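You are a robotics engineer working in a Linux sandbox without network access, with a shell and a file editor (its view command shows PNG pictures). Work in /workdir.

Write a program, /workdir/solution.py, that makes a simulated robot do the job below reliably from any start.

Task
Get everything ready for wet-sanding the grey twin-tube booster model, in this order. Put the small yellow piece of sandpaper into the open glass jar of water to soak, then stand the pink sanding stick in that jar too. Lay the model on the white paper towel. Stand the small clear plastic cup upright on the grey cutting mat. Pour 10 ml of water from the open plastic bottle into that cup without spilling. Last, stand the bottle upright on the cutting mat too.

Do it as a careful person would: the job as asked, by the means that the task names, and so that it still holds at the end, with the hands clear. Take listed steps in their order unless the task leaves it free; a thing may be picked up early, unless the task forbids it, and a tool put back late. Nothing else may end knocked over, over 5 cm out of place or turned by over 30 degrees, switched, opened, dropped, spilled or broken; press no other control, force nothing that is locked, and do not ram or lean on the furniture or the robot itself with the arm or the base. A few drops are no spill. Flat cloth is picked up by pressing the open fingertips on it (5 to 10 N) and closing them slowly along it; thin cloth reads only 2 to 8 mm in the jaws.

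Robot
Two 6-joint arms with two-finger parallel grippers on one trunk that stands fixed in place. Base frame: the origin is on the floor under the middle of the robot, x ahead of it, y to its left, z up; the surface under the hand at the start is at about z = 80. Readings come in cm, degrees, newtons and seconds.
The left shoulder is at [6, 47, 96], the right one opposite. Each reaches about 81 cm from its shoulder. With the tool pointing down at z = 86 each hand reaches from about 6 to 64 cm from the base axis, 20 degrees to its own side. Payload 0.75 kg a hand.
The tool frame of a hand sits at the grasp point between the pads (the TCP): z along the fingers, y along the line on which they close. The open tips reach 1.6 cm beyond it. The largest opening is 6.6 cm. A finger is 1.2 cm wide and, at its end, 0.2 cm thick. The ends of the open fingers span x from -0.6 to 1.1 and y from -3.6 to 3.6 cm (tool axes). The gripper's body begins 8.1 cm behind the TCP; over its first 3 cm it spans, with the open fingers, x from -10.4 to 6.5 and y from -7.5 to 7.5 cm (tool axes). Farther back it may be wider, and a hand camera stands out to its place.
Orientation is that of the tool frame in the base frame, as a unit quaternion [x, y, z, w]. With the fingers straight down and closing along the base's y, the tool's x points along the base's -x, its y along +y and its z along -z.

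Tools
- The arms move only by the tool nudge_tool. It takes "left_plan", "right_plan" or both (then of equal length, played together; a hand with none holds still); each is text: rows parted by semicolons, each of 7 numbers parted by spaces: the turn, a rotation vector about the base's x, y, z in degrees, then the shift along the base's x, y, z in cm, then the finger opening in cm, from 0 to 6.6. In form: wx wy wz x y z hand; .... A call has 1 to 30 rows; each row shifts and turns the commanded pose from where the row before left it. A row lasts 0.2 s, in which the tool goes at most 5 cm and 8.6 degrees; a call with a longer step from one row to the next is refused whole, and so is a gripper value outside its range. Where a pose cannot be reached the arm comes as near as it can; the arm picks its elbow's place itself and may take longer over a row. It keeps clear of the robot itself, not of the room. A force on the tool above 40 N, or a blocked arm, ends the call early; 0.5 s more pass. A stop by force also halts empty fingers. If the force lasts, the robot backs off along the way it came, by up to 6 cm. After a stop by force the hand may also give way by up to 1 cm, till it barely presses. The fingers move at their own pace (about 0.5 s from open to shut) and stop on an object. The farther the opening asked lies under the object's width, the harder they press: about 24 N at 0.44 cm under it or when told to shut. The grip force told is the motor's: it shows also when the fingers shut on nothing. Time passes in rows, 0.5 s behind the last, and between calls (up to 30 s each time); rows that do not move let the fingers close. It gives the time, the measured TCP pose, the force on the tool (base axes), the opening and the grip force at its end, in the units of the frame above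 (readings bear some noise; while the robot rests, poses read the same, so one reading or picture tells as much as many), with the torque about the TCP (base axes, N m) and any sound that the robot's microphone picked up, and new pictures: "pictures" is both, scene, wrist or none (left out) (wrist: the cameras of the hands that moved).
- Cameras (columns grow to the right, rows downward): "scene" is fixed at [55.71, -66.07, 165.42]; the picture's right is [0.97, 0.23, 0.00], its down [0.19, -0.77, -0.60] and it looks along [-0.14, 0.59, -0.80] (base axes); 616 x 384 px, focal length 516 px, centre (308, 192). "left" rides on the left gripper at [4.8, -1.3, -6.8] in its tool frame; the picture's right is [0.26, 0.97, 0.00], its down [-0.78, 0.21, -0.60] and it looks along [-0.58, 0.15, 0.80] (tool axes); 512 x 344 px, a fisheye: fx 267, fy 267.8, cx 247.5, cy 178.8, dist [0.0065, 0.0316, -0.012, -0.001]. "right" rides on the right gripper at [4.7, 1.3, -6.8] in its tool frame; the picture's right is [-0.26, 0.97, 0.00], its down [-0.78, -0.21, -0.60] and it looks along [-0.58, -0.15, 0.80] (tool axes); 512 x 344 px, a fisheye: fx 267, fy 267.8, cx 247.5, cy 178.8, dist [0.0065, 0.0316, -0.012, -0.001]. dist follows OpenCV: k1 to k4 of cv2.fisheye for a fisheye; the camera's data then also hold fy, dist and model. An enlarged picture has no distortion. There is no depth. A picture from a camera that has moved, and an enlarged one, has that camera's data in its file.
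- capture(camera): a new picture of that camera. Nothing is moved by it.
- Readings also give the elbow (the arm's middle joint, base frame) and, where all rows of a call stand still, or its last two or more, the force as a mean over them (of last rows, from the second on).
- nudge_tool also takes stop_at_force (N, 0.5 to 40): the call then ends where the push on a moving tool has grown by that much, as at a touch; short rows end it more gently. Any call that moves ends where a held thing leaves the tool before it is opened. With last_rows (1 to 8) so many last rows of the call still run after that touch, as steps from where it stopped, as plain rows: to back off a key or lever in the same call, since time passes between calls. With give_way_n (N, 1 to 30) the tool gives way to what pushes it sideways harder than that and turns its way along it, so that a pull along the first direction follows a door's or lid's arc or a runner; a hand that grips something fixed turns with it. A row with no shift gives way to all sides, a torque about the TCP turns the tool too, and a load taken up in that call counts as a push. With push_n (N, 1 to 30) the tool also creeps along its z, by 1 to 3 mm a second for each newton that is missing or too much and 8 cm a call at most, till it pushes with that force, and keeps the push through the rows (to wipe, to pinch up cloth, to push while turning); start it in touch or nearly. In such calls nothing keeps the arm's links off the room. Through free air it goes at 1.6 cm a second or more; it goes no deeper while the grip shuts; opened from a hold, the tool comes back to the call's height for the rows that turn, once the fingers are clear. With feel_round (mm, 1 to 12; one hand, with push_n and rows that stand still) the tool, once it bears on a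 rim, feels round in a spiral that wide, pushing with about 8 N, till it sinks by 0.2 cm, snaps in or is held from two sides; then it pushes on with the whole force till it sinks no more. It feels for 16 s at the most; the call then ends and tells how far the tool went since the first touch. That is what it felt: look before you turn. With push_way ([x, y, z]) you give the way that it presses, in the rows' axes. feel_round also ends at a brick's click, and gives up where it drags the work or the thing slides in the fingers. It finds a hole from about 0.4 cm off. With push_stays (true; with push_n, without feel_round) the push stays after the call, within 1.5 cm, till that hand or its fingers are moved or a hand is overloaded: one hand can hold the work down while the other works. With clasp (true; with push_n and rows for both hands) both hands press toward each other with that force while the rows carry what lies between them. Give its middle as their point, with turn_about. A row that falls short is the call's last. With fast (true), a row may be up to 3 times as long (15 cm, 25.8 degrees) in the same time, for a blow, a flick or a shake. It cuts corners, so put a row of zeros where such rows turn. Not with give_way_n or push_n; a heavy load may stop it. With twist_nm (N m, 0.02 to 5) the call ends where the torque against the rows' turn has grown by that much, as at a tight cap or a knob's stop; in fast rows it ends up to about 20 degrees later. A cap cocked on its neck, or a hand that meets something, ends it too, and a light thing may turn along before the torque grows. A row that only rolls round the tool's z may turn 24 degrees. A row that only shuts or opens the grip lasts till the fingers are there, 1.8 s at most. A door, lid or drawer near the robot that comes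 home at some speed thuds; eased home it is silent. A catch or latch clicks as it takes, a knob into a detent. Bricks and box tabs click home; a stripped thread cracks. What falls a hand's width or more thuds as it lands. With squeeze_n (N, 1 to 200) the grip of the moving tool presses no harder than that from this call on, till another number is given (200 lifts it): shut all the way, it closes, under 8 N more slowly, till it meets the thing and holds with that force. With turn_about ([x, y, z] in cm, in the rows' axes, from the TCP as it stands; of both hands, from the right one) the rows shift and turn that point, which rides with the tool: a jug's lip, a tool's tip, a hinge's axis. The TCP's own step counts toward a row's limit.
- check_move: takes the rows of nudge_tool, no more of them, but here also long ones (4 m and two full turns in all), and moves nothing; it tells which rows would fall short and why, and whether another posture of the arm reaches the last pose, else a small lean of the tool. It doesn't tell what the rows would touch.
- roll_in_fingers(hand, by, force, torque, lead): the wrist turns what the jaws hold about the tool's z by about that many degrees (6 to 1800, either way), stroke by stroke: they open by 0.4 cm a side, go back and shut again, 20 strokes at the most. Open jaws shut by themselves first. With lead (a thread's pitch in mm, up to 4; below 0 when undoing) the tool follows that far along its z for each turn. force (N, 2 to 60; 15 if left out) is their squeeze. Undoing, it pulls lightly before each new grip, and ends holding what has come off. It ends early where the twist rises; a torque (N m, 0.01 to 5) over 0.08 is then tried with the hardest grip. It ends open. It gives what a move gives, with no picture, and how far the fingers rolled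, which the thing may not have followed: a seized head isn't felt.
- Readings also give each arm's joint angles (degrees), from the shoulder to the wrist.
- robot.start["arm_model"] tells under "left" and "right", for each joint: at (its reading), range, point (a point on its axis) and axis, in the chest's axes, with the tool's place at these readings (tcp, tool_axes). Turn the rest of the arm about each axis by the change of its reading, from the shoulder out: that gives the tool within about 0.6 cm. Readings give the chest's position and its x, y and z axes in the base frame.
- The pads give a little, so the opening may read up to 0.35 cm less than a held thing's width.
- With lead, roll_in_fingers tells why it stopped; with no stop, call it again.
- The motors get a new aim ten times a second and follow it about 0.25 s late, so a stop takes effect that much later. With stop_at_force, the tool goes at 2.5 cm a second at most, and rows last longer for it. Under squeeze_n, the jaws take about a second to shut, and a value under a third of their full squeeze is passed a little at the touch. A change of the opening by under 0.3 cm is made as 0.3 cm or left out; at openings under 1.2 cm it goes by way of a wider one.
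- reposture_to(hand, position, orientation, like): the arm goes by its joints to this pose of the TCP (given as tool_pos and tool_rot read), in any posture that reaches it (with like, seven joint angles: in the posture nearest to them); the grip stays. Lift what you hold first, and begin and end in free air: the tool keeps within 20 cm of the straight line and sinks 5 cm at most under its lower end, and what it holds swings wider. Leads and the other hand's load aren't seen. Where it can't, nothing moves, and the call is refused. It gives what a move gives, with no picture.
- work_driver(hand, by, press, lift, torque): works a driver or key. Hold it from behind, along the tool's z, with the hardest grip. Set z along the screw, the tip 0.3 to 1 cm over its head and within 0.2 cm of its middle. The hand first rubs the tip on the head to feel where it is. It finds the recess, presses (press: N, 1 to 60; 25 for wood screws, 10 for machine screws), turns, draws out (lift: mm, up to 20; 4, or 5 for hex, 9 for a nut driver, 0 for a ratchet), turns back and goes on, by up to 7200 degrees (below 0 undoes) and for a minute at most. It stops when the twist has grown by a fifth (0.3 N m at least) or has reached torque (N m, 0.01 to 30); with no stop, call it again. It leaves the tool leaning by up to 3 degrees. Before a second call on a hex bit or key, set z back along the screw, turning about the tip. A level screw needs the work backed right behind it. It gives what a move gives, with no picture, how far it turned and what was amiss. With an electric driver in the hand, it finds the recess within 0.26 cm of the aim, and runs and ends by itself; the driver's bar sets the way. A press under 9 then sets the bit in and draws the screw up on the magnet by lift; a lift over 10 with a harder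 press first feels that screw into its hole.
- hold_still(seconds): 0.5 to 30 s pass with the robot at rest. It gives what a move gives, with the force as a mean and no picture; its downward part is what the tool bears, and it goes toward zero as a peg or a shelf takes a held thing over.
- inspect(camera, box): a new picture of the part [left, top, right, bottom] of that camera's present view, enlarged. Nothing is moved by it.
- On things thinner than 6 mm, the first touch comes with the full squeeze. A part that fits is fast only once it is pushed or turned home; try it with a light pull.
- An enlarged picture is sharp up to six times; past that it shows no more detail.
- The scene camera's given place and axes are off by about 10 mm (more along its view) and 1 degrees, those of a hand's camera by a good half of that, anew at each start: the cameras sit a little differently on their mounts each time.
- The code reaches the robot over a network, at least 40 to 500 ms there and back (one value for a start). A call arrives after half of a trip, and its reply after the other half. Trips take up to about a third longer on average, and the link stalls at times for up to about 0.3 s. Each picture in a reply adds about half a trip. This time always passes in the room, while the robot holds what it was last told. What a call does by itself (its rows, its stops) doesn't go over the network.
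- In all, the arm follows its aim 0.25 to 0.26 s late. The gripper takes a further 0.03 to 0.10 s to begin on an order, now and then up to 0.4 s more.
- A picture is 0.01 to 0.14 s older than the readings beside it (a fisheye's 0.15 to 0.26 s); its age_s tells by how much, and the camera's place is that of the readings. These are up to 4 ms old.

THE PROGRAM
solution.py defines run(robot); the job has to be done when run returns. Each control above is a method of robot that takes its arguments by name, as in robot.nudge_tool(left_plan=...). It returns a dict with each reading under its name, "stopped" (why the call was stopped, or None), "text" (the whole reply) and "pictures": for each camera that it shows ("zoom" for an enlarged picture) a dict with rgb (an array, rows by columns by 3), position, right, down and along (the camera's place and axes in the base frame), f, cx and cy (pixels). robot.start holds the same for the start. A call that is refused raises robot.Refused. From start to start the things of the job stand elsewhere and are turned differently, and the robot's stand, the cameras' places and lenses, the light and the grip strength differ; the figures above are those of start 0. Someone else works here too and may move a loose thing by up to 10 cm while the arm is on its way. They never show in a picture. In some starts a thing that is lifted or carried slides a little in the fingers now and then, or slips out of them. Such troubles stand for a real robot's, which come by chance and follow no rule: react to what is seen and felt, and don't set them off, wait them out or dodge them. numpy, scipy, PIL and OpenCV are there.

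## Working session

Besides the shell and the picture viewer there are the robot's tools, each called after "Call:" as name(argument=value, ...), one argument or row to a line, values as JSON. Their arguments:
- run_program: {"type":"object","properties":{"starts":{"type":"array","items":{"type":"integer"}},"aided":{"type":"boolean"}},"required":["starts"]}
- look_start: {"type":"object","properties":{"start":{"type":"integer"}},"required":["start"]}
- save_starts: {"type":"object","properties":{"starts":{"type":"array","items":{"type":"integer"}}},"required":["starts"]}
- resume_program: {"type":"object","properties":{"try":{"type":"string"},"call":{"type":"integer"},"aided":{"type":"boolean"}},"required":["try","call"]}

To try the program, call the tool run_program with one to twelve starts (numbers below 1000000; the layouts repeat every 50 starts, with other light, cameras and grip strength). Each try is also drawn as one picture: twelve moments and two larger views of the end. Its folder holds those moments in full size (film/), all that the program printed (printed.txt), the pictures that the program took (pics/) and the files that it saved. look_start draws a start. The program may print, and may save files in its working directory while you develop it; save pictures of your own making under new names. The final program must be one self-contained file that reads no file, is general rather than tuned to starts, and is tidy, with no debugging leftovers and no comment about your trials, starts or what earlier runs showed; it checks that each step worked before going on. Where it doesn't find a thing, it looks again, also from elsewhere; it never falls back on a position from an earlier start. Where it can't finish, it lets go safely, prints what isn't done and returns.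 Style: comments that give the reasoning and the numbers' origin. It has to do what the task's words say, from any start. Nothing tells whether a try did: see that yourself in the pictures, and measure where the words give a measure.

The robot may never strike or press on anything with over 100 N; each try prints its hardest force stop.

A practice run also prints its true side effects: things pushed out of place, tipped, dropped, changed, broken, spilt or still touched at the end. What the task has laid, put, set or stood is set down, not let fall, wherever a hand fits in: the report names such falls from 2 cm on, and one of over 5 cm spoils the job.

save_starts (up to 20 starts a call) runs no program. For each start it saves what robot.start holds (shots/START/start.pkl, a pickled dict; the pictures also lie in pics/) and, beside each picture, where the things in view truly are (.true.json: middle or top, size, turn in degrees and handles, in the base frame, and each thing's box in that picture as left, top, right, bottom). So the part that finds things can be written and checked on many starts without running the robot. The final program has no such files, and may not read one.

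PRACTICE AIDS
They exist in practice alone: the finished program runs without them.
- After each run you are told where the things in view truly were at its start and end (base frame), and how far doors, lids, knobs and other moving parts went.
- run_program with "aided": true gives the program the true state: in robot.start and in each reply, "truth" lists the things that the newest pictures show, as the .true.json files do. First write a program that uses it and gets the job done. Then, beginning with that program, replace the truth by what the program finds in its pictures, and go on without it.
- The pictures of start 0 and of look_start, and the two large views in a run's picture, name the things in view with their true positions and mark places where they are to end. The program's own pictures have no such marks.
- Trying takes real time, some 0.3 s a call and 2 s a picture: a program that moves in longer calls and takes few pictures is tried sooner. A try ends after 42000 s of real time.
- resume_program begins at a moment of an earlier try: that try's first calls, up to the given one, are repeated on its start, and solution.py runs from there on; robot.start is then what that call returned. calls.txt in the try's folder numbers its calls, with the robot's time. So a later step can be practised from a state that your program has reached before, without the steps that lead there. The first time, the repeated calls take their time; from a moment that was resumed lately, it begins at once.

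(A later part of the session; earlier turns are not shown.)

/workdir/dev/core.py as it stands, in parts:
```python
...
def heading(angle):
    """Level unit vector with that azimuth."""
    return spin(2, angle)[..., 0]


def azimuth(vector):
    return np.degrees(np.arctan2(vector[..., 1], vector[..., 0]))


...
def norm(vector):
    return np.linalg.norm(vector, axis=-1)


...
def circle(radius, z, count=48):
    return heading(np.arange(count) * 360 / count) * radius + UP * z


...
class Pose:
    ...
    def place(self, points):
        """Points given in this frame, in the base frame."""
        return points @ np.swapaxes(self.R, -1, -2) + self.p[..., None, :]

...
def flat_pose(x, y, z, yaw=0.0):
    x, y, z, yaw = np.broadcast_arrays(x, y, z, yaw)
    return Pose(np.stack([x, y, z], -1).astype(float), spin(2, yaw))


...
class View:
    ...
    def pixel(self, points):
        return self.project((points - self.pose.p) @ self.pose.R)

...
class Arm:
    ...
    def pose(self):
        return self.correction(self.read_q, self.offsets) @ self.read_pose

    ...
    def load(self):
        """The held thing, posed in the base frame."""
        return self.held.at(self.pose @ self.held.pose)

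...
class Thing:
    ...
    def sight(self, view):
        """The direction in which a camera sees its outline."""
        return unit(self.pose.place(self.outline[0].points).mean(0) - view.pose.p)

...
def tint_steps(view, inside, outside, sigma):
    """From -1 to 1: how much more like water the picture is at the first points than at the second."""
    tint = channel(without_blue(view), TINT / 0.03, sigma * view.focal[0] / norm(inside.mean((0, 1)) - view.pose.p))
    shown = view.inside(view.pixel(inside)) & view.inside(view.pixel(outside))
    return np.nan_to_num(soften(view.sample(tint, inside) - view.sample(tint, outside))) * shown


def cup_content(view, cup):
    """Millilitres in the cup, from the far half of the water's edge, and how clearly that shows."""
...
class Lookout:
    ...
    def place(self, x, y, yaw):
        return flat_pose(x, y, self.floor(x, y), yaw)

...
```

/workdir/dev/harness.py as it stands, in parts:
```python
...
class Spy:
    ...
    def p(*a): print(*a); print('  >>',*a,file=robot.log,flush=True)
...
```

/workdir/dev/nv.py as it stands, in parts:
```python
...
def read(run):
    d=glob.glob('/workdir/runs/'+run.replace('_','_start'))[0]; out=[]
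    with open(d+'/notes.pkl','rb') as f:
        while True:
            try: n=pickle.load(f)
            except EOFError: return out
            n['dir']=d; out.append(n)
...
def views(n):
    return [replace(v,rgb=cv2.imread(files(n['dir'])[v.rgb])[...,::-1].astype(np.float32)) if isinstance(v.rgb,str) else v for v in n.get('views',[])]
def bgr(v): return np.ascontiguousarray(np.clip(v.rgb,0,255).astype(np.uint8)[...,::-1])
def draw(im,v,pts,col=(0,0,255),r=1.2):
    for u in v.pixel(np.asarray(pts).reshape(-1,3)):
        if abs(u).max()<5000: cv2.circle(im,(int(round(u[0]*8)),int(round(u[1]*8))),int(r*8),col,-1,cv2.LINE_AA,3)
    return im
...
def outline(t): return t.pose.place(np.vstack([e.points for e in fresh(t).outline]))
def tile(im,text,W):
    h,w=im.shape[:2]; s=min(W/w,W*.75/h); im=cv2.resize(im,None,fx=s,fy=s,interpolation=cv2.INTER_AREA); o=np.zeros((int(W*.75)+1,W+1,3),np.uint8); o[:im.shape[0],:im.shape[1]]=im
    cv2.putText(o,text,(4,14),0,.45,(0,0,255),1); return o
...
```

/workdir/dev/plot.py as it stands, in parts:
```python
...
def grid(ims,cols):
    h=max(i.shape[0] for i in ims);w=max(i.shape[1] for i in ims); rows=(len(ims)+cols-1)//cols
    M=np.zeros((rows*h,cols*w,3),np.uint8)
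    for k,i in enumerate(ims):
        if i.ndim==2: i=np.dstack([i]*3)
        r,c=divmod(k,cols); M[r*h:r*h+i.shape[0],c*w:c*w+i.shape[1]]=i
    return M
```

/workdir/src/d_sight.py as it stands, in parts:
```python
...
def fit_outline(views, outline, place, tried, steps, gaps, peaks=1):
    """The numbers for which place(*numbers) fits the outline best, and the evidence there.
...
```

```bash
cd /workdir/dev; cat > x3.py <<'E'
from nv import *
import re,json
rows=[]
for run in sys.argv[1].split(','):
    N=read(run)
    pap=[n for n in N if n['tag']=='paper'][0]
    last=[n for n in N if n['tag']=='track' and n['name']=='jar' and n['call']<pap['call']][-1]
    o=[n for n in N if n['tag']=='own' and n['name']=='jar' and n['call']<pap['call']][-1]
    own=o['views'][0]
    job=pickle.load(open(sorted(glob.glob(last['dir']+'/state_*'))[0],'rb'))
    side=[n for n in N if n['tag']=='width'][0]['side']; arm=[a for a in job.bench.arms if a.side==side][0]
    tr=last['views'][-1]
    # zoom views look along the box's centre: recover the tool from the pinhole's place and the log's reading
    P=last['truth']['curled sandpaper']; C=np.array(P['own_corners']); J=np.array(last['truth']['rinse jar']['centre'])
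    est=o['stayed'][0].pose.p
    at=[n for n in N if n['tag']=='at'][0]
    a=(C[0]+C[3])/2; b=(C[1]+C[2])/2
    print(run,side,'own corners',(C-[*est[:2],87.4]).round(1).tolist(),'jar err',(est-J)[:2].round(2),'paper err',(at['thing'].pose.p-at['truth']['curled sandpaper']['centre'])[:2].round(2),'miss',at['miss'].round(2))
E
python3 x3.py 022_0,022_3,022_7,022_9,022_12,022_13,022_14,022_15,022_16,022_18,021_0,021_1,021_2,021_4,021_5,021_6,021_8,021_10,021_11; cat ../src/f_bench.py
```

```text
022_0 right own corners [[0.0, -0.5, 0.5], [2.0, 0.9, 4.5], [1.3, 1.3, 4.8], [-1.9, 1.5, 1.5]] jar err [0.06 0.08] paper err [-0.38 -0.51] miss [0.22 0.17 0.26]
022_3 right own corners [[0.5, 1.3, 1.2], [-2.5, -1.9, 2.6], [-1.3, -3.2, 2.6], [2.0, -0.3, 1.2]] jar err [-0.69 -0.09] paper err [-0.73  0.05] miss [0.17 0.14 0.11]
022_7 right own corners [[0.2, 1.2, 0.7], [-2.5, -1.4, 3.7], [-1.9, -1.8, 4.0], [2.0, -1.2, 1.5]] jar err [-0.18 -0.32] paper err [-0.51 -0.66] miss [ 0.07 -0.02  0.11]
022_9 right own corners [[0.5, 1.9, 0.7], [-2.4, -1.2, 2.3], [-1.5, -2.4, 2.4], [2.1, -0.3, 1.1]] jar err [-0.25 -0.42] paper err [-0.32 -0.31] miss [0.08 0.04 0.08]
022_12 right own corners [[-0.6, 0.9, 0.9], [-3.7, -2.0, 2.9], [-2.6, -3.1, 3.1], [0.9, -1.2, 1.5]] jar err [0.53 0.04] paper err [ 0.29 -0.11] miss [-0.09  0.16  0.1 ]
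022_13 right own corners [[-0.1, 0.8, 0.9], [-2.5, -2.0, 3.8], [-1.4, -3.0, 3.9], [1.7, -1.5, 1.2]] jar err [0.01 0.13] paper err [-0.16 -0.11] miss [0.1  0.12 0.15]
022_14 right own corners [[-0.1, -0.7, 0.2], [2.0, 1.1, 4.1], [1.2, 1.8, 4.2], [-2.1, 1.2, 1.3]] jar err [ 0.01 -0.22] paper err [-0.33 -0.53] miss [0.2  0.09 0.27]
022_15 right own corners [[0.5, 1.6, 0.8], [-2.5, -1.4, 2.5], [-1.7, -2.6, 2.5], [2.1, -0.6, 1.2]] jar err [-0.15 -0.2 ] paper err [-0.41 -0.18] miss [0.11 0.08 0.05]
022_16 right own corners [[-0.5, 0.4, 1.1], [-4.7, 1.7, 2.9], [-4.9, 0.3, 3.3], [-1.5, -1.8, 1.6]] jar err [1.17 0.12] paper err [0.88 0.07] miss [ 0.14 -0.03  0.05]
022_18 right own corners [[-0.4, -0.4, 0.0], [1.6, 1.2, 4.1], [0.8, 1.8, 4.3], [-2.6, 1.3, 1.2]] jar err [ 0.53 -0.24] paper err [ 0.01 -0.8 ] miss [0.14 0.19 0.28]
021_0 right own corners [[0.0, -0.9, 0.3], [2.0, 0.5, 4.4], [1.4, 1.0, 4.6], [-2.0, 1.0, 1.4]] jar err [0.05 0.09] paper err [-0.31 -0.32] miss [0.18 0.1  0.22]
021_1 right own corners [[-0.9, 1.0, 0.8], [-3.3, -1.7, 3.7], [-2.2, -2.5, 3.9], [0.9, -1.1, 1.2]] jar err [0.28 0.15] paper err [0.11 0.16] miss [0.14 0.05 0.18]
021_2 right own corners [[0.1, -0.9, 0.4], [2.1, 0.7, 4.4], [1.4, 1.0, 4.7], [-1.8, 1.3, 1.4]] jar err [-0.09  0.1 ] paper err [-0.24 -0.45] miss [0.04 0.15 0.27]
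021_4 right own corners [[0.1, 0.9, 0.4], [-2.5, -1.4, 3.4], [-1.2, -2.6, 3.7], [1.9, -1.4, 1.0]] jar err [ 0.11 -0.19] paper err [-0.16 -0.2 ] miss [0.31 0.02 0.19]
021_5 right own corners [[-1.0, -1.1, 0.7], [1.7, 1.1, 4.0], [1.1, 1.5, 4.3], [-2.7, 1.2, 1.7]] jar err [0.8  0.44] paper err [ 0.58 -0.  ] miss [0.06 0.01 0.24]
021_6 right own corners [[-0.5, 1.0, 1.1], [-3.0, -1.6, 4.2], [-1.6, -2.7, 4.4], [1.1, -0.9, 1.4]] jar err [0.27 0.05] paper err [0.16 0.11] miss [0.32 0.14 0.18]
021_8 right own corners [[0.6, 0.6, 1.2], [-2.6, -2.4, 2.8], [-1.7, -3.5, 2.9], [2.0, -1.7, 1.4]] jar err [-0.53  0.64] paper err [-0.65  0.48] miss [0.13 0.06 0.17]
021_10 right own corners [[-1.1, -1.3, 0.4], [1.6, 0.6, 3.8], [0.9, 1.1, 4.1], [-2.9, 0.8, 1.6]] jar err [1.02 0.52] paper err [0.86 0.11] miss [0.1  0.   0.09]
021_11 right own corners [[-0.4, 1.2, 0.9], [-2.7, -1.5, 3.9], [-1.6, -2.4, 4.0], [1.5, -0.8, 1.4]] jar err [-0.09 -0.15] paper err [-0.16 -0.04] miss [ 0.12 -0.01  0.18]
# ---------------------------------------------------------------- robot and bench together

# Looks at the mat that between them tell all joint offsets apart (picked for the least variance):
# waist turn from the mat's direction, reach, the fingers' azimuth from the arm's, their lean, roll.
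CALIBRATION_LOOKS = [(-12, 48, 40, 20, 100), (12, 58, 40, 40, 100), (12, 58, 0, 40, 60),
                     (12, 38, -40, 40, -100), (0, 58, -40, 40, -150), (-12, 58, 40, 40, -20)]
BENCH, SCENE = "bench", "scene"
CLUTTER = 1.4       # the small tools that lie about are no higher than this
IMPOSSIBLE = -8     # worths below this mark what cannot be done
HIGH = TABLE + 25  # at this tool height the whole hand clears the 16 cm bottle, even uncalibrated


def best_option(comfort, cost):
    """Index and worth of the best option."""
    worth = np.where(comfort > 0, comfort - cost, IMPOSSIBLE - 1)
    return worth.argmax(), worth.max()


class Bench:
    def __init__(self, robot):
        self.robot = robot
        self.left, self.right = self.arms = Arm(robot, "left"), Arm(robot, "right")
        self.scene = View.of(robot.start["pictures"]["scene"])
        self.things = {}  # by name, where each was last seen or set down
        self.mat = find_mat([View.of(picture) for picture in robot.start["pictures"].values()])

    def other(self, arm):
        return self.right if arm is self.left else self.left

    def parked(self, arm):
        """A posture high up at the arm's own side, out of everything's way."""
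        return arm.solve(Pose(np.array([18, 33 * arm.outward, HIGH + 11]), leaning(-56 * arm.outward, 30)))

    # -- calibration

    def calibrate(self):
        """Find the joint offsets, the cameras' true poses and the mat's, from pictures of the mat."""
        for arm in self.arms:
            arm.reposture(arm.solve(self.raised(arm, arm.pose, HIGH + 3)))
            arm.follow([arm.q, self.parked(arm)], pace=1.3)
        looks = []
        for arm in self.arms:
            inward, to_mat = -arm.outward, azimuth(self.mat.p - arm.shoulder)
            for waist, reach, aside, lean, roll in CALIBRATION_LOOKS:
                toward = to_mat + inward * waist
                pose = Pose(at_height(arm.shoulder, HIGH) + reach * heading(toward),
                            leaning(toward + inward * aside, lean, inward * roll))
                arm.follow([arm.q, arm.solve(pose)], pace=1.3)
                view = arm.picture()
                looks.append([arm, arm.read_q, view, seek_mat(view, self.mat)])
            arm.follow([arm.q, self.parked(arm)], pace=1.3)
        # What the first fit tells helps to make out the mat in the pictures that were left.
        for _ in range(2):
            self.fit_arms([look for look in looks if look[3].good])
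            for look in looks:
                if not look[3].good:
                    look[3] = seek_mat(look[0].true_view(look[2], look[1]), self.mat)
        error = self.fit_arms([look for look in looks if look[3].good])
        counts = [sum(look[0] is arm and look[3].good for look in looks) for arm in self.arms]
        print(f"calibrated on {counts[0]} + {counts[1]} pictures, to {error:.2f} px")
        if min(counts) < 4 or error > 1.5:
            raise Trouble("the pictures of the mat were not good enough to calibrate the arms")
        self.fit_scene_camera()

    def fit_arms(self, looks):
        start = np.r_[self.mat.p[:2], MAT_TOP, azimuth(self.mat.R[:, 0])]
        # Spreads as given: a few degrees a joint, half a degree and half a cm at a camera's mount.
        spread = np.r_[[2.5] * 6, [0.55] * 6, [2.5] * 6, [0.55] * 6, 5, 5, 0.1, 5]

        def misfit(x):
            from_base, parts = flat_pose(*start + x[24:]).inverse(), [x / spread]
            for arm, read_q, view, sight in looks:
                own = x[:12] if arm is self.left else x[12:24]
                parts.append(sight.misfit(from_base @ arm.correction(read_q, own[:6]) @ view.pose
                                          @ small_pose(own[6:])) / 2)
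            return np.concatenate(parts)

        fit = least_squares(misfit, np.zeros(28))
        self.left.offsets, self.left.mount, self.right.offsets, self.right.mount = fit.x[:24].reshape(4, 6)
        self.mat = flat_pose(*start + fit.x[24:])
        return 2 * np.sqrt(np.sum(fit.fun[28:] ** 2) / max(len(fit.fun) - 28, 1))

    def fit_scene_camera(self):
        """Its given pose is 1 cm and 1 degree off. If it does not see the mat well, it is done without."""
        picture = self.robot.capture(camera="scene")["pictures"]["scene"]
        rough = seek_mat(View.of(picture), self.mat)
        if not rough.good:
            self.scene = None
            return
        self.scene = replace(self.scene, pose=self.mat @ rough.view.pose)
        sights = [sight_mat(half, self.mat, (0.3, 0.15)) for side in (-1, 1)
                  for half in self.close_ups(self.mat.p + side * 11 * self.mat.R[:, 1], 15, [SCENE])]
        fit = least_squares(lambda x: np.concatenate([s.misfit(rough.view.pose @ small_pose(x))
                                                      for s in sights + [rough]]), np.zeros(6))
        self.scene = replace(self.scene, pose=self.mat @ rough.view.pose @ small_pose(fit.x))

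    # -- pictures

    def close_ups(self, point, radius, cameras):
        """Enlarged pictures of a ball round a point, from those of these cameras that have it in view."""
        views = []
        for camera in cameras:
            whole = self.scene if camera is SCENE else replace(camera.lens, pose=camera.pose @ camera.camera)
            if whole is None or not whole.inside(whole.pixel(point), -15):
                continue
            sight = unit(point - whole.pose.p)
            across = unit(np.cross(whole.pose.R.T[:2], sight))
            pixels, size = whole.pixel(point + radius * np.vstack([across, -across])), whole.rgb.shape[1::-1]
            low, high = np.clip(pixels.min(0), 0, size), np.clip(pixels.max(0), 0, size)
            if (high - low).min() >= 16:
                reply = self.robot.inspect(camera="scene" if camera is SCENE else camera.side,
                                           box=[int(v) for v in (*low, *high)])
                view = View.of(reply["pictures"]["zoom"])
                views.append(replace(view, pose=whole.pose) if camera is SCENE else camera.true_view(view))
        return views

    def viewpoint(self, arm, points, slant, preference=None, sweep=()):
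        """A posture from which the arm's camera sees these points from above, aimed at the first; or None.

        The line of sight is to lie about that far from the vertical. preference(bearing) gives the cost of each
        azimuth of the camera from there. It keeps clear of the other arm, also in the postures of its sweep.
        """
        way, lean, roll, ahead, distance = combinations(range(0, 360, 15), range(0, 61, 10), range(0, 360, 20),
                                                        (18, 32, 46), (22, 27, 33))
        axes = leaning(way, lean, roll)
        sight = (axes @ spin(1, -ahead))[..., 2]  # the camera looks toward the tool's -x
        poses = Pose(points[0] - distance[:, None] * sight - axes @ arm.camera.p, axes)
        postures = arm.solve(poses)
        cost = (np.abs(np.degrees(np.arccos(-sight[:, 2])) - slant) / 25 + (distance - 22) / 40
                + 3 * (1 - arm.sees(poses, points)) + np.abs(postures - arm.q).max(1) / 400
                + (preference(azimuth(-sight)) if preference else 0))
        some = np.argsort(np.where(arm.ease(postures) > 3, cost, np.inf))[:1500]
        comfort = self.comfort(arm, [(poses[some], WIDE_OPEN, None, ())])
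        other, free = self.other(arm), comfort > 0
        obstacles = cKDTree(np.vstack(other.outline(np.array([other.q, *sweep]))))
        gaps = obstacles.query(arm.outline(postures[some[free]]), distance_upper_bound=6)[0].min(1)
        comfort[free] = np.minimum(comfort[free], (gaps - 2.5) / 3)
        k, worth = best_option(comfort, cost[some])
        return postures[some[k]] if worth > IMPOSSIBLE else None

    # -- keeping clear

    def room(self, arm, q, opening, load=None, handled=()):
        """Least distance from the arm and its load (points in the tool frame) to the bench and all on it.

        Fingers and load may touch what is named as handled.
        """
        tool = arm.tool(q)
        front, back = tool.place(finger_points(opening)), arm.body(q)
        if load is not None:
            front = np.concatenate([front, tool.place(load)], -2)
        both = np.concatenate([front, back], -2)
        gaps = [(back if BENCH in handled else both)[..., 2].min(-1) - TABLE - CLUTTER + 1]
        gaps += [thing.distance(back if name in handled else both).min(-1) for name, thing in self.things.items()]
        gaps += [part.distance(both).min(-1) for part in (STAND, ARM_BASE.at(flat_pose(*arm.shoulder[:2], TABLE)))]
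        return np.min(gaps, 0)

    def comfort(self, arm, stages):
        """For stacks of tool poses that are to follow each other: 1 where all have room and reach to spare,
        0 or less where one touches or cannot be reached. A stage is (poses, opening, load, handled).
        """
        postures = [arm.solve(stage[0]) for stage in stages]
        score = np.min([arm.ease(q) for q in postures], 0) / 10
        score[(np.abs(np.diff(postures, axis=0)) > 70).any((0, 2))] = -1  # a joint would have to go right round
        for q, (_, opening, load, handled) in zip(postures, stages):
            for some in np.array_split(np.flatnonzero(score > 0), 1 + len(score) // 500):
                room = self.room(arm, q[some], opening, load, handled)
                score[some] = np.minimum(score[some], (room - 0.2) / 1.8)
        return np.minimum(score, 1)

    def raised(self, arm, pose, height):
        """The pose lifted to a height, and drawn toward the shoulder as far as the reach asks."""
        if height <= pose.p[2]:
            return pose
        inward = unit(at_height(arm.shoulder - pose.p, 0))
        for draw in range(0, 30, 2):
            lifted = Pose(at_height(pose.p, height) + draw * inward, pose.R)
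            if arm.ease(arm.solve(lifted)) > min(2, arm.ease(arm.solve(pose)) - 1):
                break
        return lifted

    def route(self, arm, start, goal, lowest, upright=False):
        """The lowest way up, across and down (as joint angles) that keeps a margin to everything."""
        ends = [arm.tool(start), arm.tool(goal)]
        best, other = (-np.inf, None), cKDTree(self.other(arm).outline(self.other(arm).q))
        for height in np.arange(max(lowest, min(end.p[2] for end in ends)), HIGH + 20, 3):
            up, over = (self.raised(arm, end, height) for end in ends)
            rise, descent = arm.solve(ends[0].toward(up, 1.5)), arm.solve(over.toward(ends[1], 1.5))
            across = arm.solve(up.toward(over, 1.5)) if upright else np.linspace(rise[-1], descent[0], 30)
            path = np.vstack([rise, across, descent])
            ease = arm.ease(path)
            if ease.min() < min(0, ease[0], ease[-1]) - 3 or np.abs(np.diff(path, axis=0)).max() > 20:
                continue
            # The arm cuts corners by a centimetre or two; near the ends it goes slowly and needs less.
            room = np.minimum(self.room(arm, path, arm.opening, arm.held and arm.held.points),
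                              other.query(arm.outline(path), distance_upper_bound=6)[0].min(1) - 1.5)
            gone = np.r_[0, np.cumsum(norm(np.diff(arm.tool(path).p, axis=0)))]
            margin = np.minimum(np.minimum(room[0] + 0.12 * gone, room[-1] + 0.12 * (gone[-1] - gone)) - 0.4, 2.5)
            spare = (room - margin).min()
            if spare >= 0:
                return path
            best = max(best, (spare, path) if room.min() > 0.3 else best, key=lambda item: item[0])
        return best[1]

    def travel(self, arm, goal, lowest=HIGH - 3, upright=False, pace=1.2):
        path = self.route(arm, arm.q, arm.solve(goal) if isinstance(goal, Pose) else goal, lowest, upright)
        if path is None:
            raise Trouble(f"the {arm.side} arm has no free way")
        arm.follow(path, pace)

    def park(self, arm):
        if np.abs(arm.q - self.parked(arm)).max() > 5:
            self.travel(arm, self.parked(arm), pace=1.4)
            arm.extra_lead /= 2  # it was learnt in another posture

    def park_both(self):
        for arm in self.arms:
            self.park(arm)
```

```bash
cd /workdir/dev; cat > x4.py <<'E'
from nv import *
ims=[]
for run in sys.argv[1].split(','):
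    N=[n for n in read(run) if n['tag']=='cup']
    cup=N[0]['stayed'][0]
    for k in eval(sys.argv[2]):
        n=N[k]; v=views(n)[0]; c,s=cup_content(v,cup); im=bgr(v)
        lv=np.linspace(0,3.8,400); r=np.interp(lv,*CUP_INSIDE); vol=np.pi*lv*(1.44**2+1.44*r+r*r)/3; l=np.interp(c,vol,lv)
        draw(im,v,cup.pose.place(circle(np.interp(l,*CUP_INSIDE),l,24)),r=1); draw(im,v,cup.pose.place(circle(2.32,3.8,24)),(0,200,0),r=1)
        u=v.pixel(cup.middle).astype(int); h=190
        im=im[max(u[1]-h*3//4-20,0):u[1]+h*3//4-20,max(u[0]-h,0):u[0]+h]
        ims.append(tile(im,'%s #%d %.1f ml %.2f'%(run,k,c,s),440))
cv2.imwrite('m.png',grid(ims,4))
E
python3 x4.py 022_9,022_16,022_0,022_12 "[0,1,-3,-1]"
```

```text
(no output)
```

View /workdir/dev/m.png

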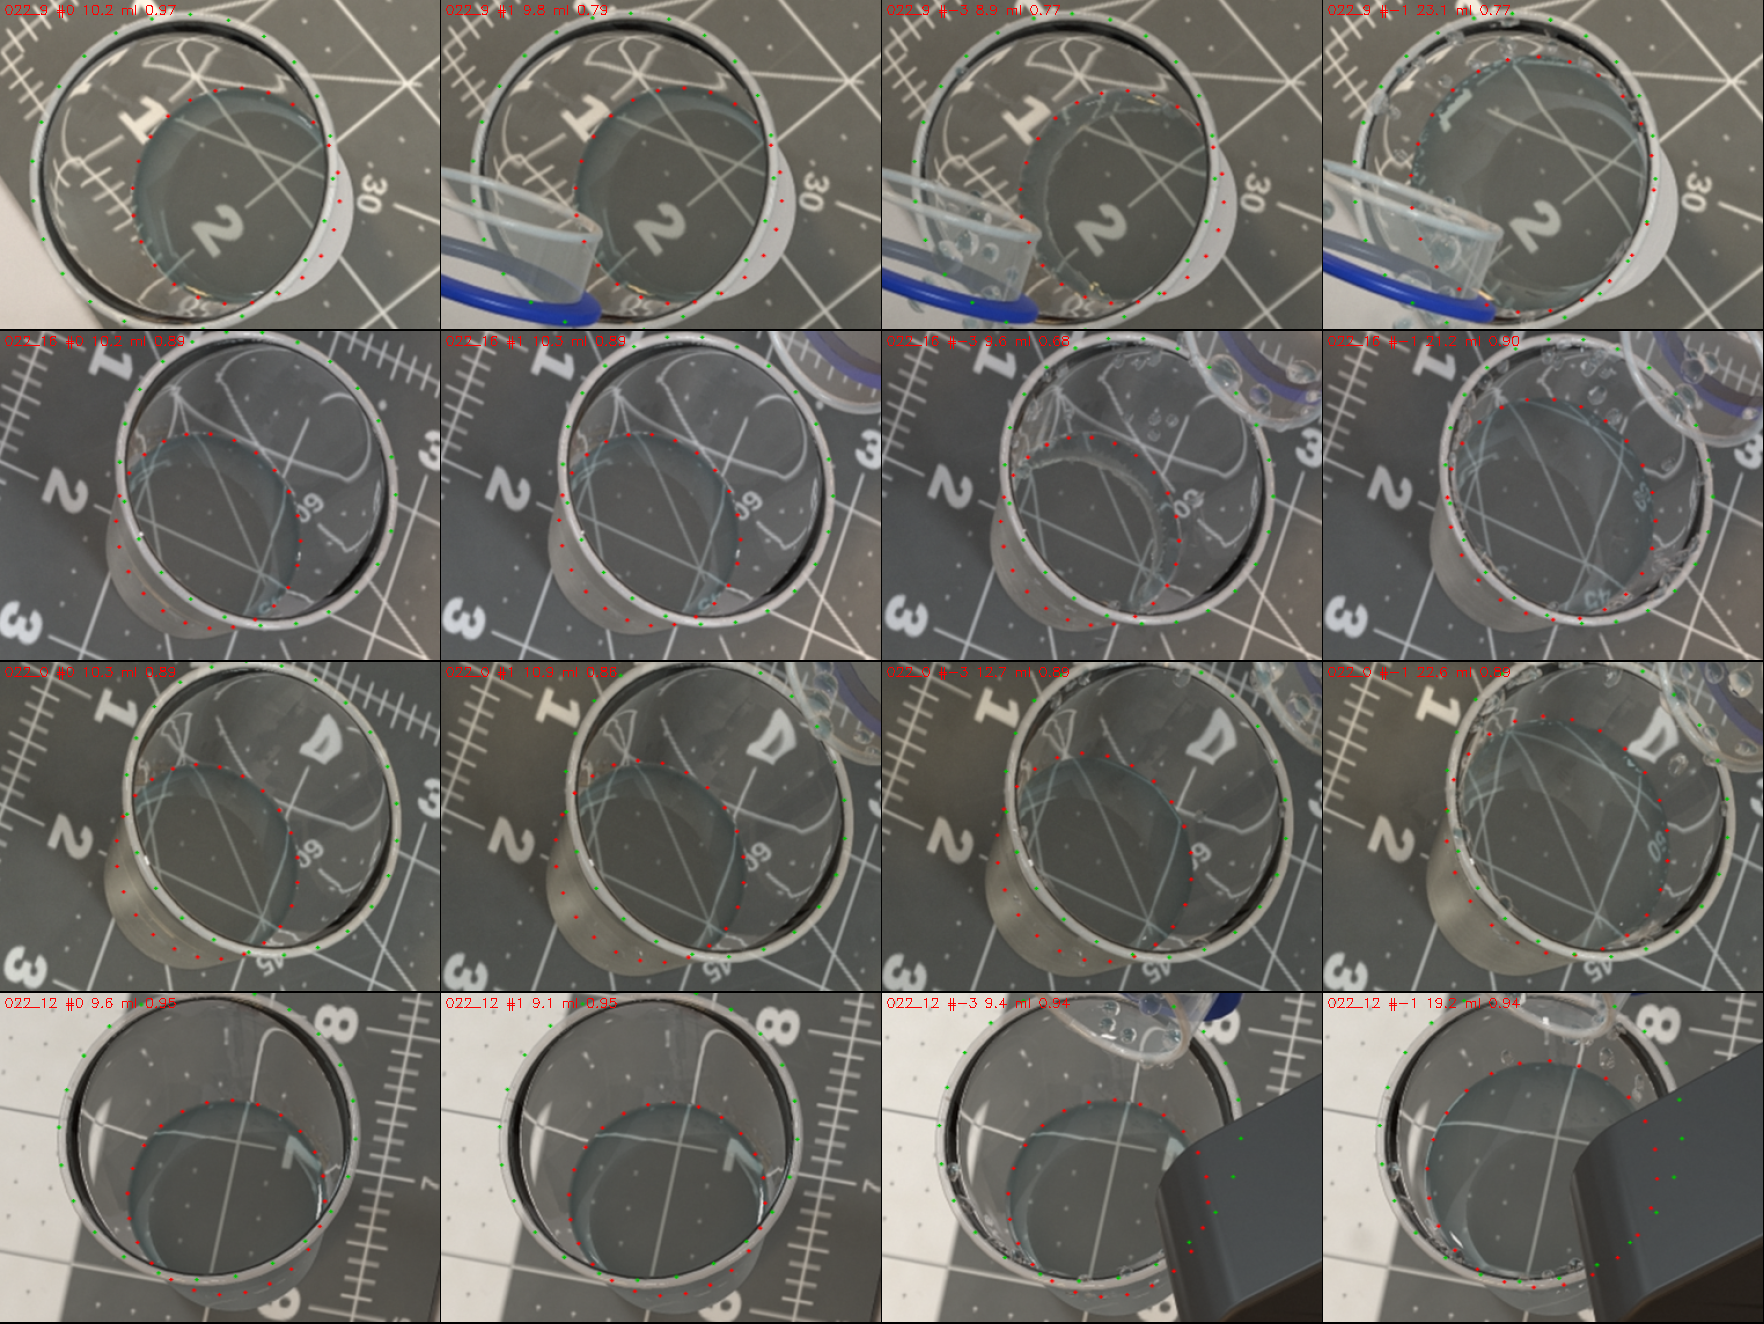

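```bash
cd /workdir/dev; sed -i "s/grid(ims,4)/grid(ims,int(sys.argv[3]))/; s/,440))/,int(sys.argv[4])))/" x4.py; python3 x4.py 022_3,022_7,022_14,022_15,022_18,022_9 "[-5,-4,-3,-2,-1]" 5 380
```

```text
(no output)
```

View /workdir/dev/m.png

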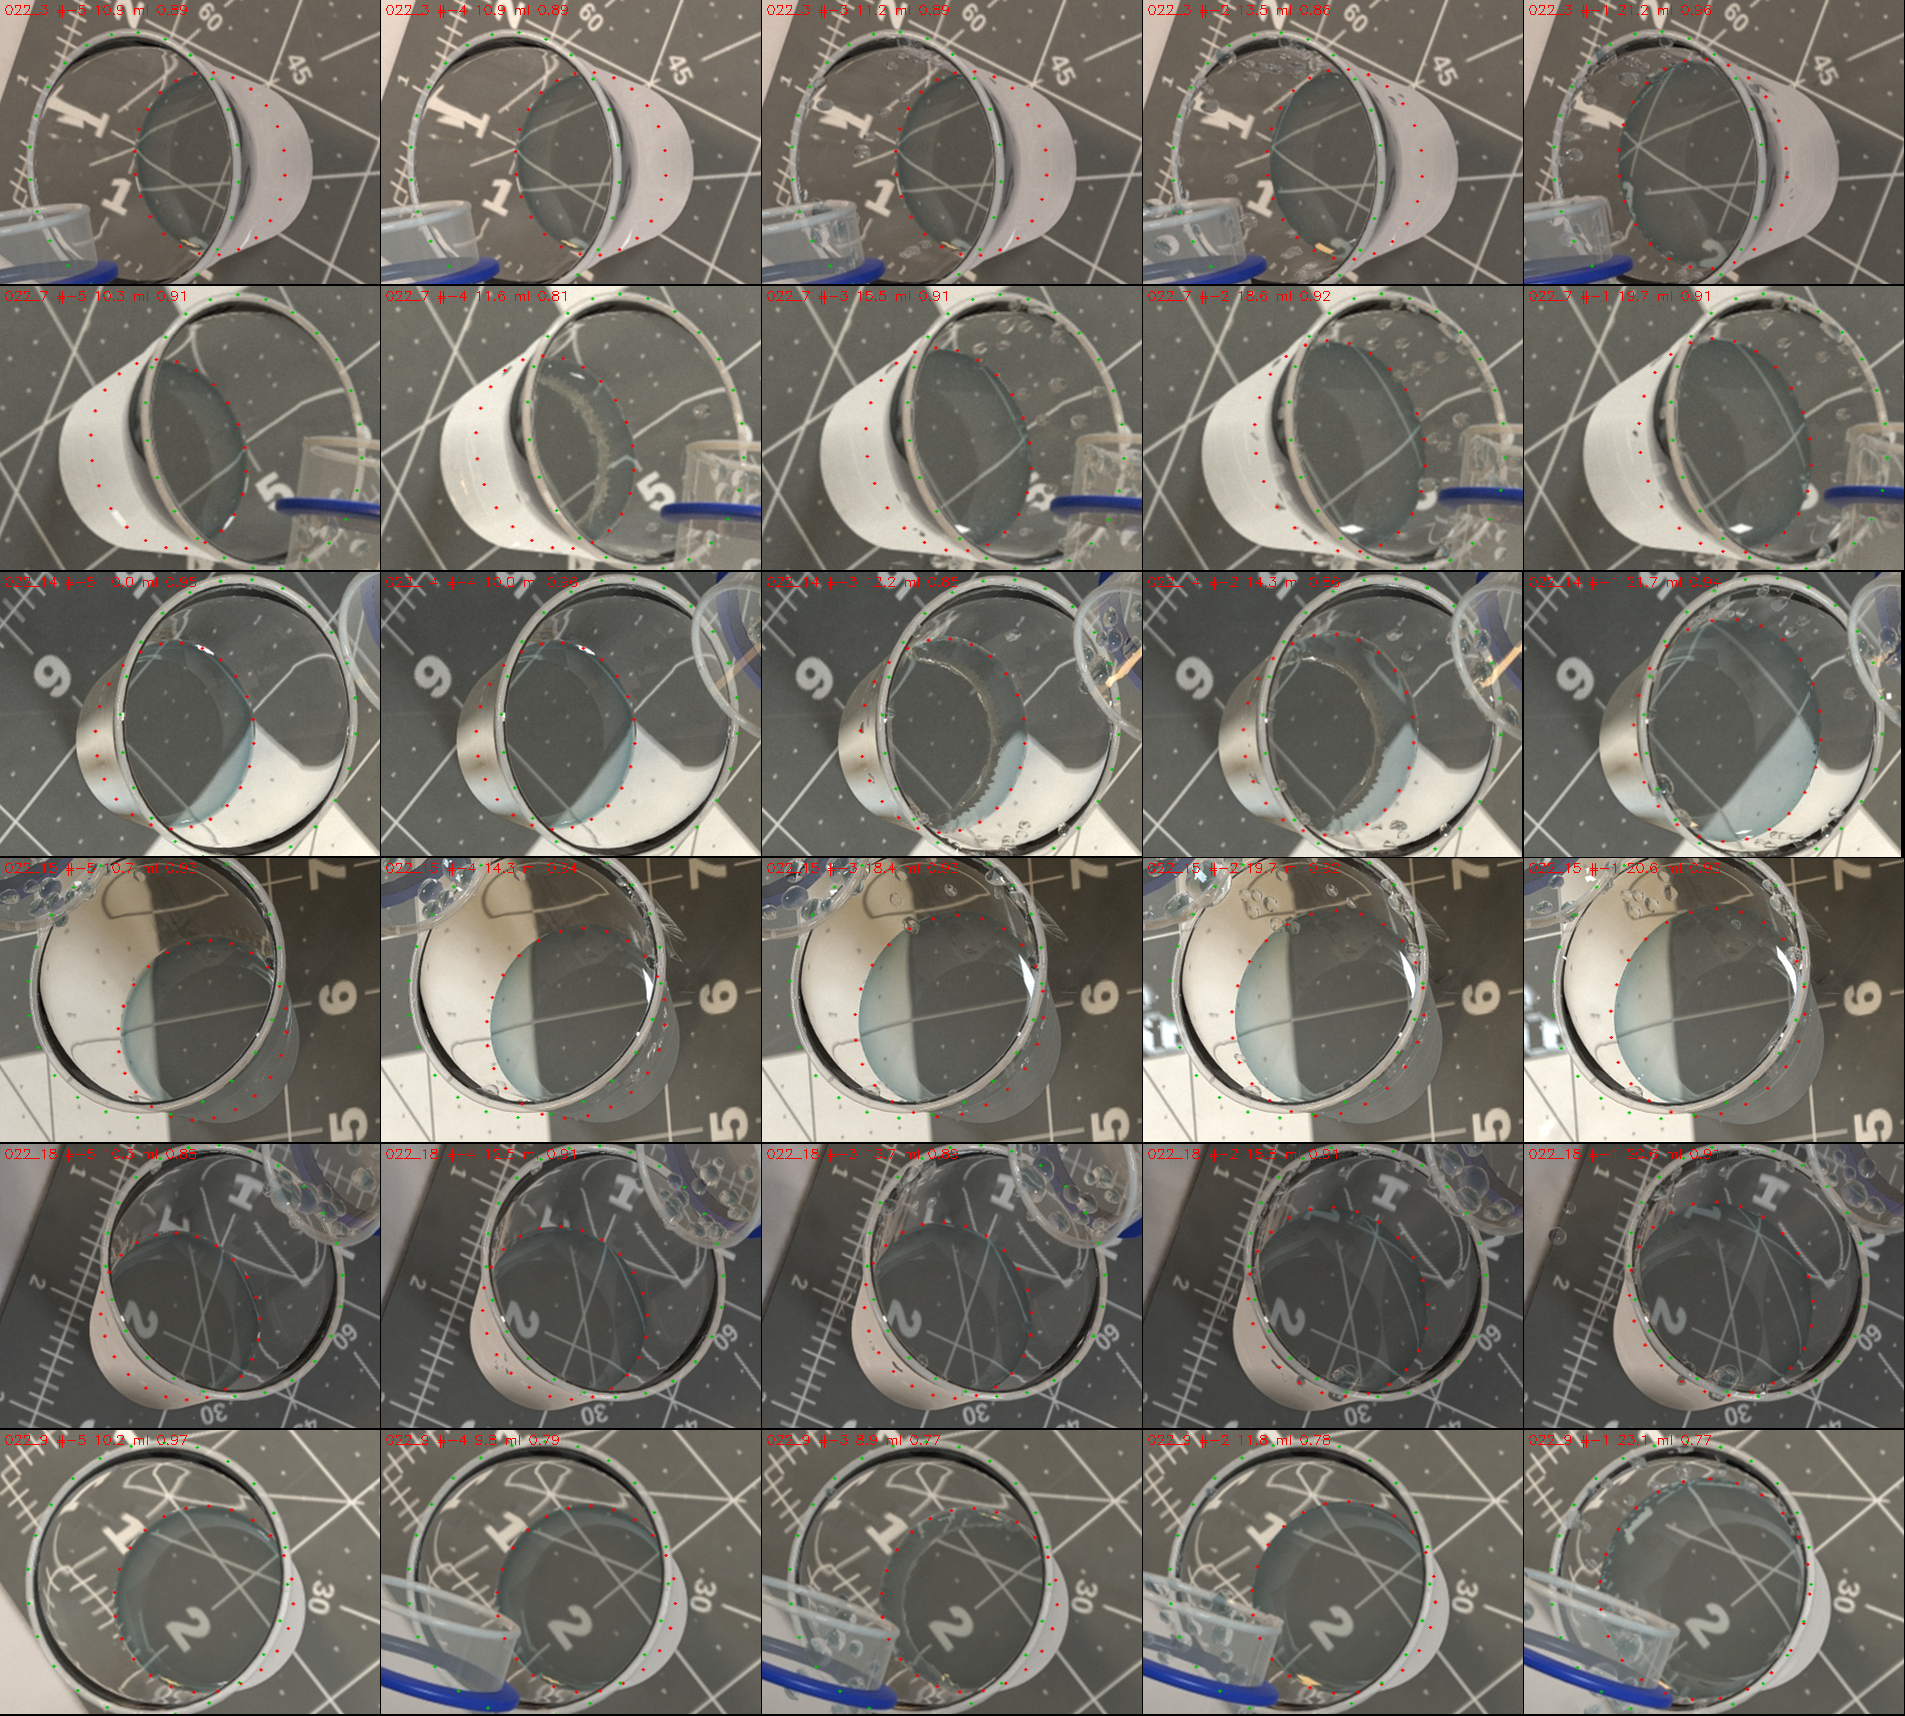

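```bash
cd /workdir; cat src/d_sight.py; cd dev; cat > x5.py <<'E'
from nv import *
def content2(view,cup):
    levels = np.arange(0.6, 3.5, 0.02)
    outward = heading(azimuth(cup.pose.p - view.pose.p) + np.arange(-70, 71, 4))
    edge = cup.pose.p + np.interp(levels, *CUP_INSIDE)[:, None, None] * outward + levels[:, None, None] * UP
    score = tint_steps(view, edge - 0.09 * outward, edge + 0.09 * outward, 0.05).mean(1)
    w=np.maximum(score-0.7*score.max(),0)*(np.abs(levels-levels[score.argmax()])<0.35)
    level=w@levels/w.sum()
    bottom, top = np.interp([0, level], *CUP_INSIDE)
    return np.pi * level * (bottom ** 2 + bottom * top + top ** 2) / 3
for run in sys.argv[1].split(','):
    N=[n for n in read(run) if n['tag']=='cup']
    cup=N[0]['stayed'][0]; A=[];B=[];C=[];S=[];D=[];E=[]
    for n in N:
        v=views(n)[0]
        best,sure=fit_outline([v],CUP.outline[-2:],lambda x,y:flat_pose(x,y,MAT_TOP),cup.pose.p[:2],(1,1),(0.25,0.12,0.07,0.035))
        c=cup.at(flat_pose(*best,MAT_TOP))
        A.append(cup_content(v,cup)[0]); B.append(content2(v,cup)); C.append(content2(v,c)); S.append(sure); D.append(best-cup.pose.p[:2])
    np.set_printoptions(precision=1); print(run,'slant %.0f'%np.degrees(np.arccos(-cup.sight(v)[2])));print(' old ',np.array(A));print(' soft',np.array(B));print(' rim ',np.array(C)); np.set_printoptions(precision=2);print(' sure',np.array(S)); print(' shift',norm(np.array(D)))
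E
python3 x5.py 022_0,022_3,022_7,022_9,022_12,022_13,022_14,022_15,022_16,022_18
```

```text
# ---------------------------------------------------------------- outlines in pictures

# Mixes of log red, green and blue. Their change across an edge depends neither on the light's colour nor
# on its strength.
LIGHT = np.array([1, 1, 1]) / 3
TINT = np.array([-1, 0.5, 0.5])  # water is blue-green, most of all at its edge
YELLOW = np.array([1, 0, -1])
PINK = np.array([1, -2, 1])


def channel(view, colour, sigma):
    return blur(np.log(view.rgb + 8) @ colour.astype(np.float32), max(sigma, 0.6))


def soften(change):
    return change / np.sqrt(1 + change * change)


def without_blue(view):
    """The picture with all that is deep blue blanked out, as the bottle's ring and cap would pass for water."""
    blue = channel(view, -YELLOW, 0)
    return replace(view, rgb=np.where((blue > np.nanmedian(blue) + 0.6)[..., None], np.nan, view.rgb))


@dataclass
class Edge:
    """Points on an outline, their outward normals, and the colour change that counts as clear there.

    A "step" has more of the colour inside than outside, a "faint" one just that much more, a "line" of some
    width more than on both sides, and "any" is a step of either sign. Two weights are for the light bench and
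    for the dark mat behind it. With a thickness, the face toward the camera is meant. An edge of a round thing
    is given as it looks from the thing's x.
    """
    points: np.ndarray
    normals: np.ndarray
    colour: np.ndarray
    style: str = "step"
    weight: tuple = 1.0
    width: float = 0.0
    thickness: float = 0.0
    round: bool = False

    def agreement(self, view, poses, gap):
        """From -1 to 1 for each pose: how well the picture shows this edge, sampled that far (cm) to either side."""
        local = view.pose.inverse() @ poses
        if self.round:
            local = local @ flat_pose(0, 0, 0, azimuth(local.inverse().p))
        sight = local[len(poses.p) // 2].inverse().p - self.points
        points = self.points + np.outer(np.sign(sight[:, 2]), UP) * self.thickness / 2
        across, along = self.normals, np.cross(self.normals, UP)
        if self.style in ("line", "any"):  # these look the same from the side as from above
            across = unit(np.cross(along, sight))
        across, along = (gap + self.width / 2) * across, 2 * gap * along
        stencil = [-across, across] + {"line": [0 * across], "any": [along - across, along + across]}.get(self.style, [])
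        image = channel(view, self.colour, 0.6 * gap * view.focal[0] / np.median(norm(local.place(points[:1]))))
        answers = []
        for some in np.array_split(np.arange(len(poses.p)), 1 + len(poses.p) // 4000):
            pixels = np.clip(view.project(local[some].place(np.vstack(points + np.array(stencil)))), -9, 9999)
            values = cv2.remap(image, pixels.astype(np.float32), None, cv2.INTER_LINEAR, borderValue=np.nan)
            answers.append(np.nan_to_num(self.answer(*np.split(values, len(stencil), 1))).mean(1))
        return np.concatenate(answers)

    def answer(self, inner, outer, *more):
        step = inner - outer
        if self.style == "faint":
            return step * np.exp((1 - step * step) / 2)
        if self.style == "line":
            return (soften(more[0] - inner) + soften(more[0] - outer)) / 2
        if self.style == "any":  # a true edge changes across and not along; texture does both
            return soften(np.abs(step + more[0] - more[1]) / 2 - np.abs(inner + outer - more[0] - more[1]) / 2)
        return soften(step)


def ring_edge(radius, z, *args, angles=range(0, 360, 12), **options):
    outward = heading(np.array(angles))
    return Edge(radius * outward + np.multiply.outer(z, UP), outward, *args, round=True, **options)


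def side_edges(x, y, z, count, *args, **options):
    """The two edges at y and -y, each reaching from -x to x."""
    along, side = combinations(np.linspace(-x, x, count), (-1, 1))
    return Edge(np.c_[along, side * y, np.full(len(side), z)], np.outer(side, Y), *args, **options)


def end_edges(*args, **options):
    edge = side_edges(*args, **options)
    return replace(edge, points=edge.points[:, [1, 0, 2]], normals=edge.normals[:, [1, 0, 2]])


def box_outline(length, width, z, *args, **options):
    return [side_edges(0.45 * length, width / 2, z, 10, *args, **options),
            end_edges(0.3 * width, length / 2, z, 4, *args, weight=0.6, **options)]


def water_outline(radius, z, **options):
    return [ring_edge(radius, z, TINT / 0.03, **options), ring_edge(radius, z, -LIGHT / 0.08, weight=0.6, **options)]


def evidence(views, outline, poses, gap):
    """How well the views show the outline at each pose. One view gives about 0 by chance and 1 at best.

    They add up as squares, so one clear view counts for more than several vague ones. Of the views from one
    place only the best counts.
    """
    scores, middles = {}, poses.place(outline[0].points.mean(0)[None])[:, 0]
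    weights = np.array([np.broadcast_to(edge.weight, 2) for edge in outline])
    for view in views:
        best = scores.setdefault(tuple(view.pose.p.round(1)), np.zeros(len(middles)))
        shown = view.inside(view.pixel(middles), -40)
        if shown.any():
            parts = [edge.agreement(view, poses[shown], gap) for edge in outline]
            best[shown] = np.maximum(best[shown], ((weights / weights.sum(0)).T @ parts).max(0))
    return np.sqrt(sum((score ** 2 for score in scores.values()), np.zeros(len(middles))))


def fit_outline(views, outline, place, tried, steps, gaps, peaks=1):
    """The numbers for which place(*numbers) fits the outline best, and the evidence there.

    From the best few of the tried numbers it climbs on ever finer grids. The steps are the changes of each
    number that move the outline by about a centimetre.
    """
    tried, steps, found = np.atleast_2d(np.array(tried, float)), np.array(steps, float), []
    pattern = combinations(*[(-2, -1, 0, 1, 2) if step else (0,) for step in steps]).T
    worth = evidence(views, outline, place(*tried.T), gaps[0])
    for _ in range(peaks):
        best = tried[worth.argmax()]
        worth[(np.abs(tried - best) <= 2 * steps).all(1)] = -1
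        for gap in gaps:
            for _ in range(3):
                near = best + pattern * steps * 0.6 * gap
                scores = evidence(views, outline, place(*near.T), gap)
                k = (scores - 1e-4 * norm(pattern)).argmax()
                best = near[k]
                if np.abs(pattern[k]).max() < 2:
                    break
        found.append((best, scores[k]))
    return max(found, key=lambda item: item[1])


022_0 slant 28
 old  [10.3 10.9 12.2 12.7 15.5 22.6]
 soft [10.5 10.8 12.3 12.7 15.6 22.6]
 rim  [10.2 10.5 12.2 12.6 15.2 22.3]
 sure [0.89 0.88 0.88 0.88 0.88 0.84]
 shift [0.03 0.08 0.06 0.06 0.06 0.06]
022_3 slant 35
 old  [10.3 10.9 10.9 11.2 13.5 21.2]
 soft [10.3 10.6 10.7 11.  13.  21.3]
 rim  [ 9.7  6.8  4.5 10.8 12.4 20.6]
 sure [0.85 0.23 0.23 0.76 0.72 0.77]
 shift [0.07 0.46 0.83 0.02 0.05 0.07]
022_7 slant 38
 old  [10.  10.  10.3 10.3 10.3 11.6 15.5 18.6 19.7]
 soft [10.  10.  10.3 10.4 10.4 11.6 15.6 18.5 19.6]
 rim  [10.3 10.   9.9 10.3 10.3 11.4 15.3 18.1 19.2]
 sure [0.79 0.73 0.76 0.68 0.69 0.69 0.73 0.71 0.72]
 shift [0.04 0.   0.05 0.02 0.02 0.03 0.03 0.04 0.04]
022_9 slant 22
 old  [10.2  9.8  8.9 11.8 23.1]
 soft [10.2 10.2  9.1 11.8 23.4]
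 rim  [10.4 10.3  9.4 11.8 23.6]
 sure [0.79 0.66 0.7  0.64 0.69]
 shift [0.02 0.04 0.03 0.03 0.02]
022_12 slant 23
 old  [ 9.6  9.1  9.1  9.3  9.3  9.4  9.4  9.3  9.3  9.1  9.3  9.4  9.4 16.7 19.2]
 soft [ 9.7  9.1  9.2  9.4  9.4  9.5  9.5  9.3  9.3  9.2  9.3  9.3  9.5 16.9 19.4]
 rim  [ 8.2  8.3  8.4  8.4 10.1 10.2  7.8  8.2  8.   8.3  8.1  8.2  8.8 11.1 20.7]
 sure [0.51 0.53 0.53 0.52 0.62 0.62 0.4  0.41 0.44 0.49 0.52 0.51 0.42 0.23 0.4 ]
 shift [0.12 0.06 0.06 0.08 0.06 0.06 0.2  0.09 0.17 0.12 0.12 0.11 0.07 0.47 0.1 ]
022_13 slant 32
 old  [10.   9.8  9.8  9.8]
 soft [10.   9.8  9.8  9.9]
 rim  [10.2 10.1 10.  10.1]
 sure [0.84 0.76 0.77 0.76]
 shift [0.03 0.04 0.02 0.02]
022_14 slant 26
 old  [10.2 10.  10.  12.2 14.3 21.7]
 soft [10.3 10.1 10.1 12.2 14.4 21.8]
 rim  [10.2 10.3 10.4 12.4 14.6 22.2]
 sure [0.68 0.67 0.71 0.69 0.68 0.63]
 shift [0.02 0.04 0.04 0.02 0.02 0.03]
022_15 slant 26
 old  [10.5 10.5 10.3 10.2 10.2 10.7 10.5 10.7 14.3 18.4 19.7 20.6]
 soft [10.6 10.8 10.5 10.2 10.3 10.8 10.8 10.8 14.4 18.6 19.9 20.7]
 rim  [10.7 10.8 10.9 10.6 10.2 10.7 10.8 10.3 13.8 18.4 19.6 20.3]
 sure [0.66 0.66 0.66 0.66 0.68 0.67 0.67 0.66 0.58 0.54 0.6  0.57]
 shift [0.01 0.05 0.04 0.07 0.08 0.1  0.05 0.1  0.1  0.12 0.11 0.11]
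022_16 slant 25
 old  [10.2 10.3 10.3 10.2  9.6 19.2 21.2]
 soft [10.3 10.4 10.3 10.2  9.7 19.3 21.3]
 rim  [10.7 10.5 10.5 10.5  9.8 19.2 21.5]
 sure [0.88 0.88 0.88 0.83 0.79 0.83 0.82]
 shift [0.04 0.02 0.04 0.05 0.06 0.04 0.05]
022_18 slant 28
 old  [10.3 10.2 10.2 10.2 10.3 12.5 13.7 18.8 20.6]
 soft [10.5 10.2 10.2 10.3 10.5 12.6 13.7 18.7 20.6]
 rim  [10.6 10.5 10.6 10.6 10.5 12.9 13.8 19.  20.8]
 sure [0.85 0.86 0.86 0.82 0.75 0.79 0.72 0.8  0.81]
 shift [0.02 0.03 0.04 0.04 0.   0.03 0.02 0.02 0.02]
```

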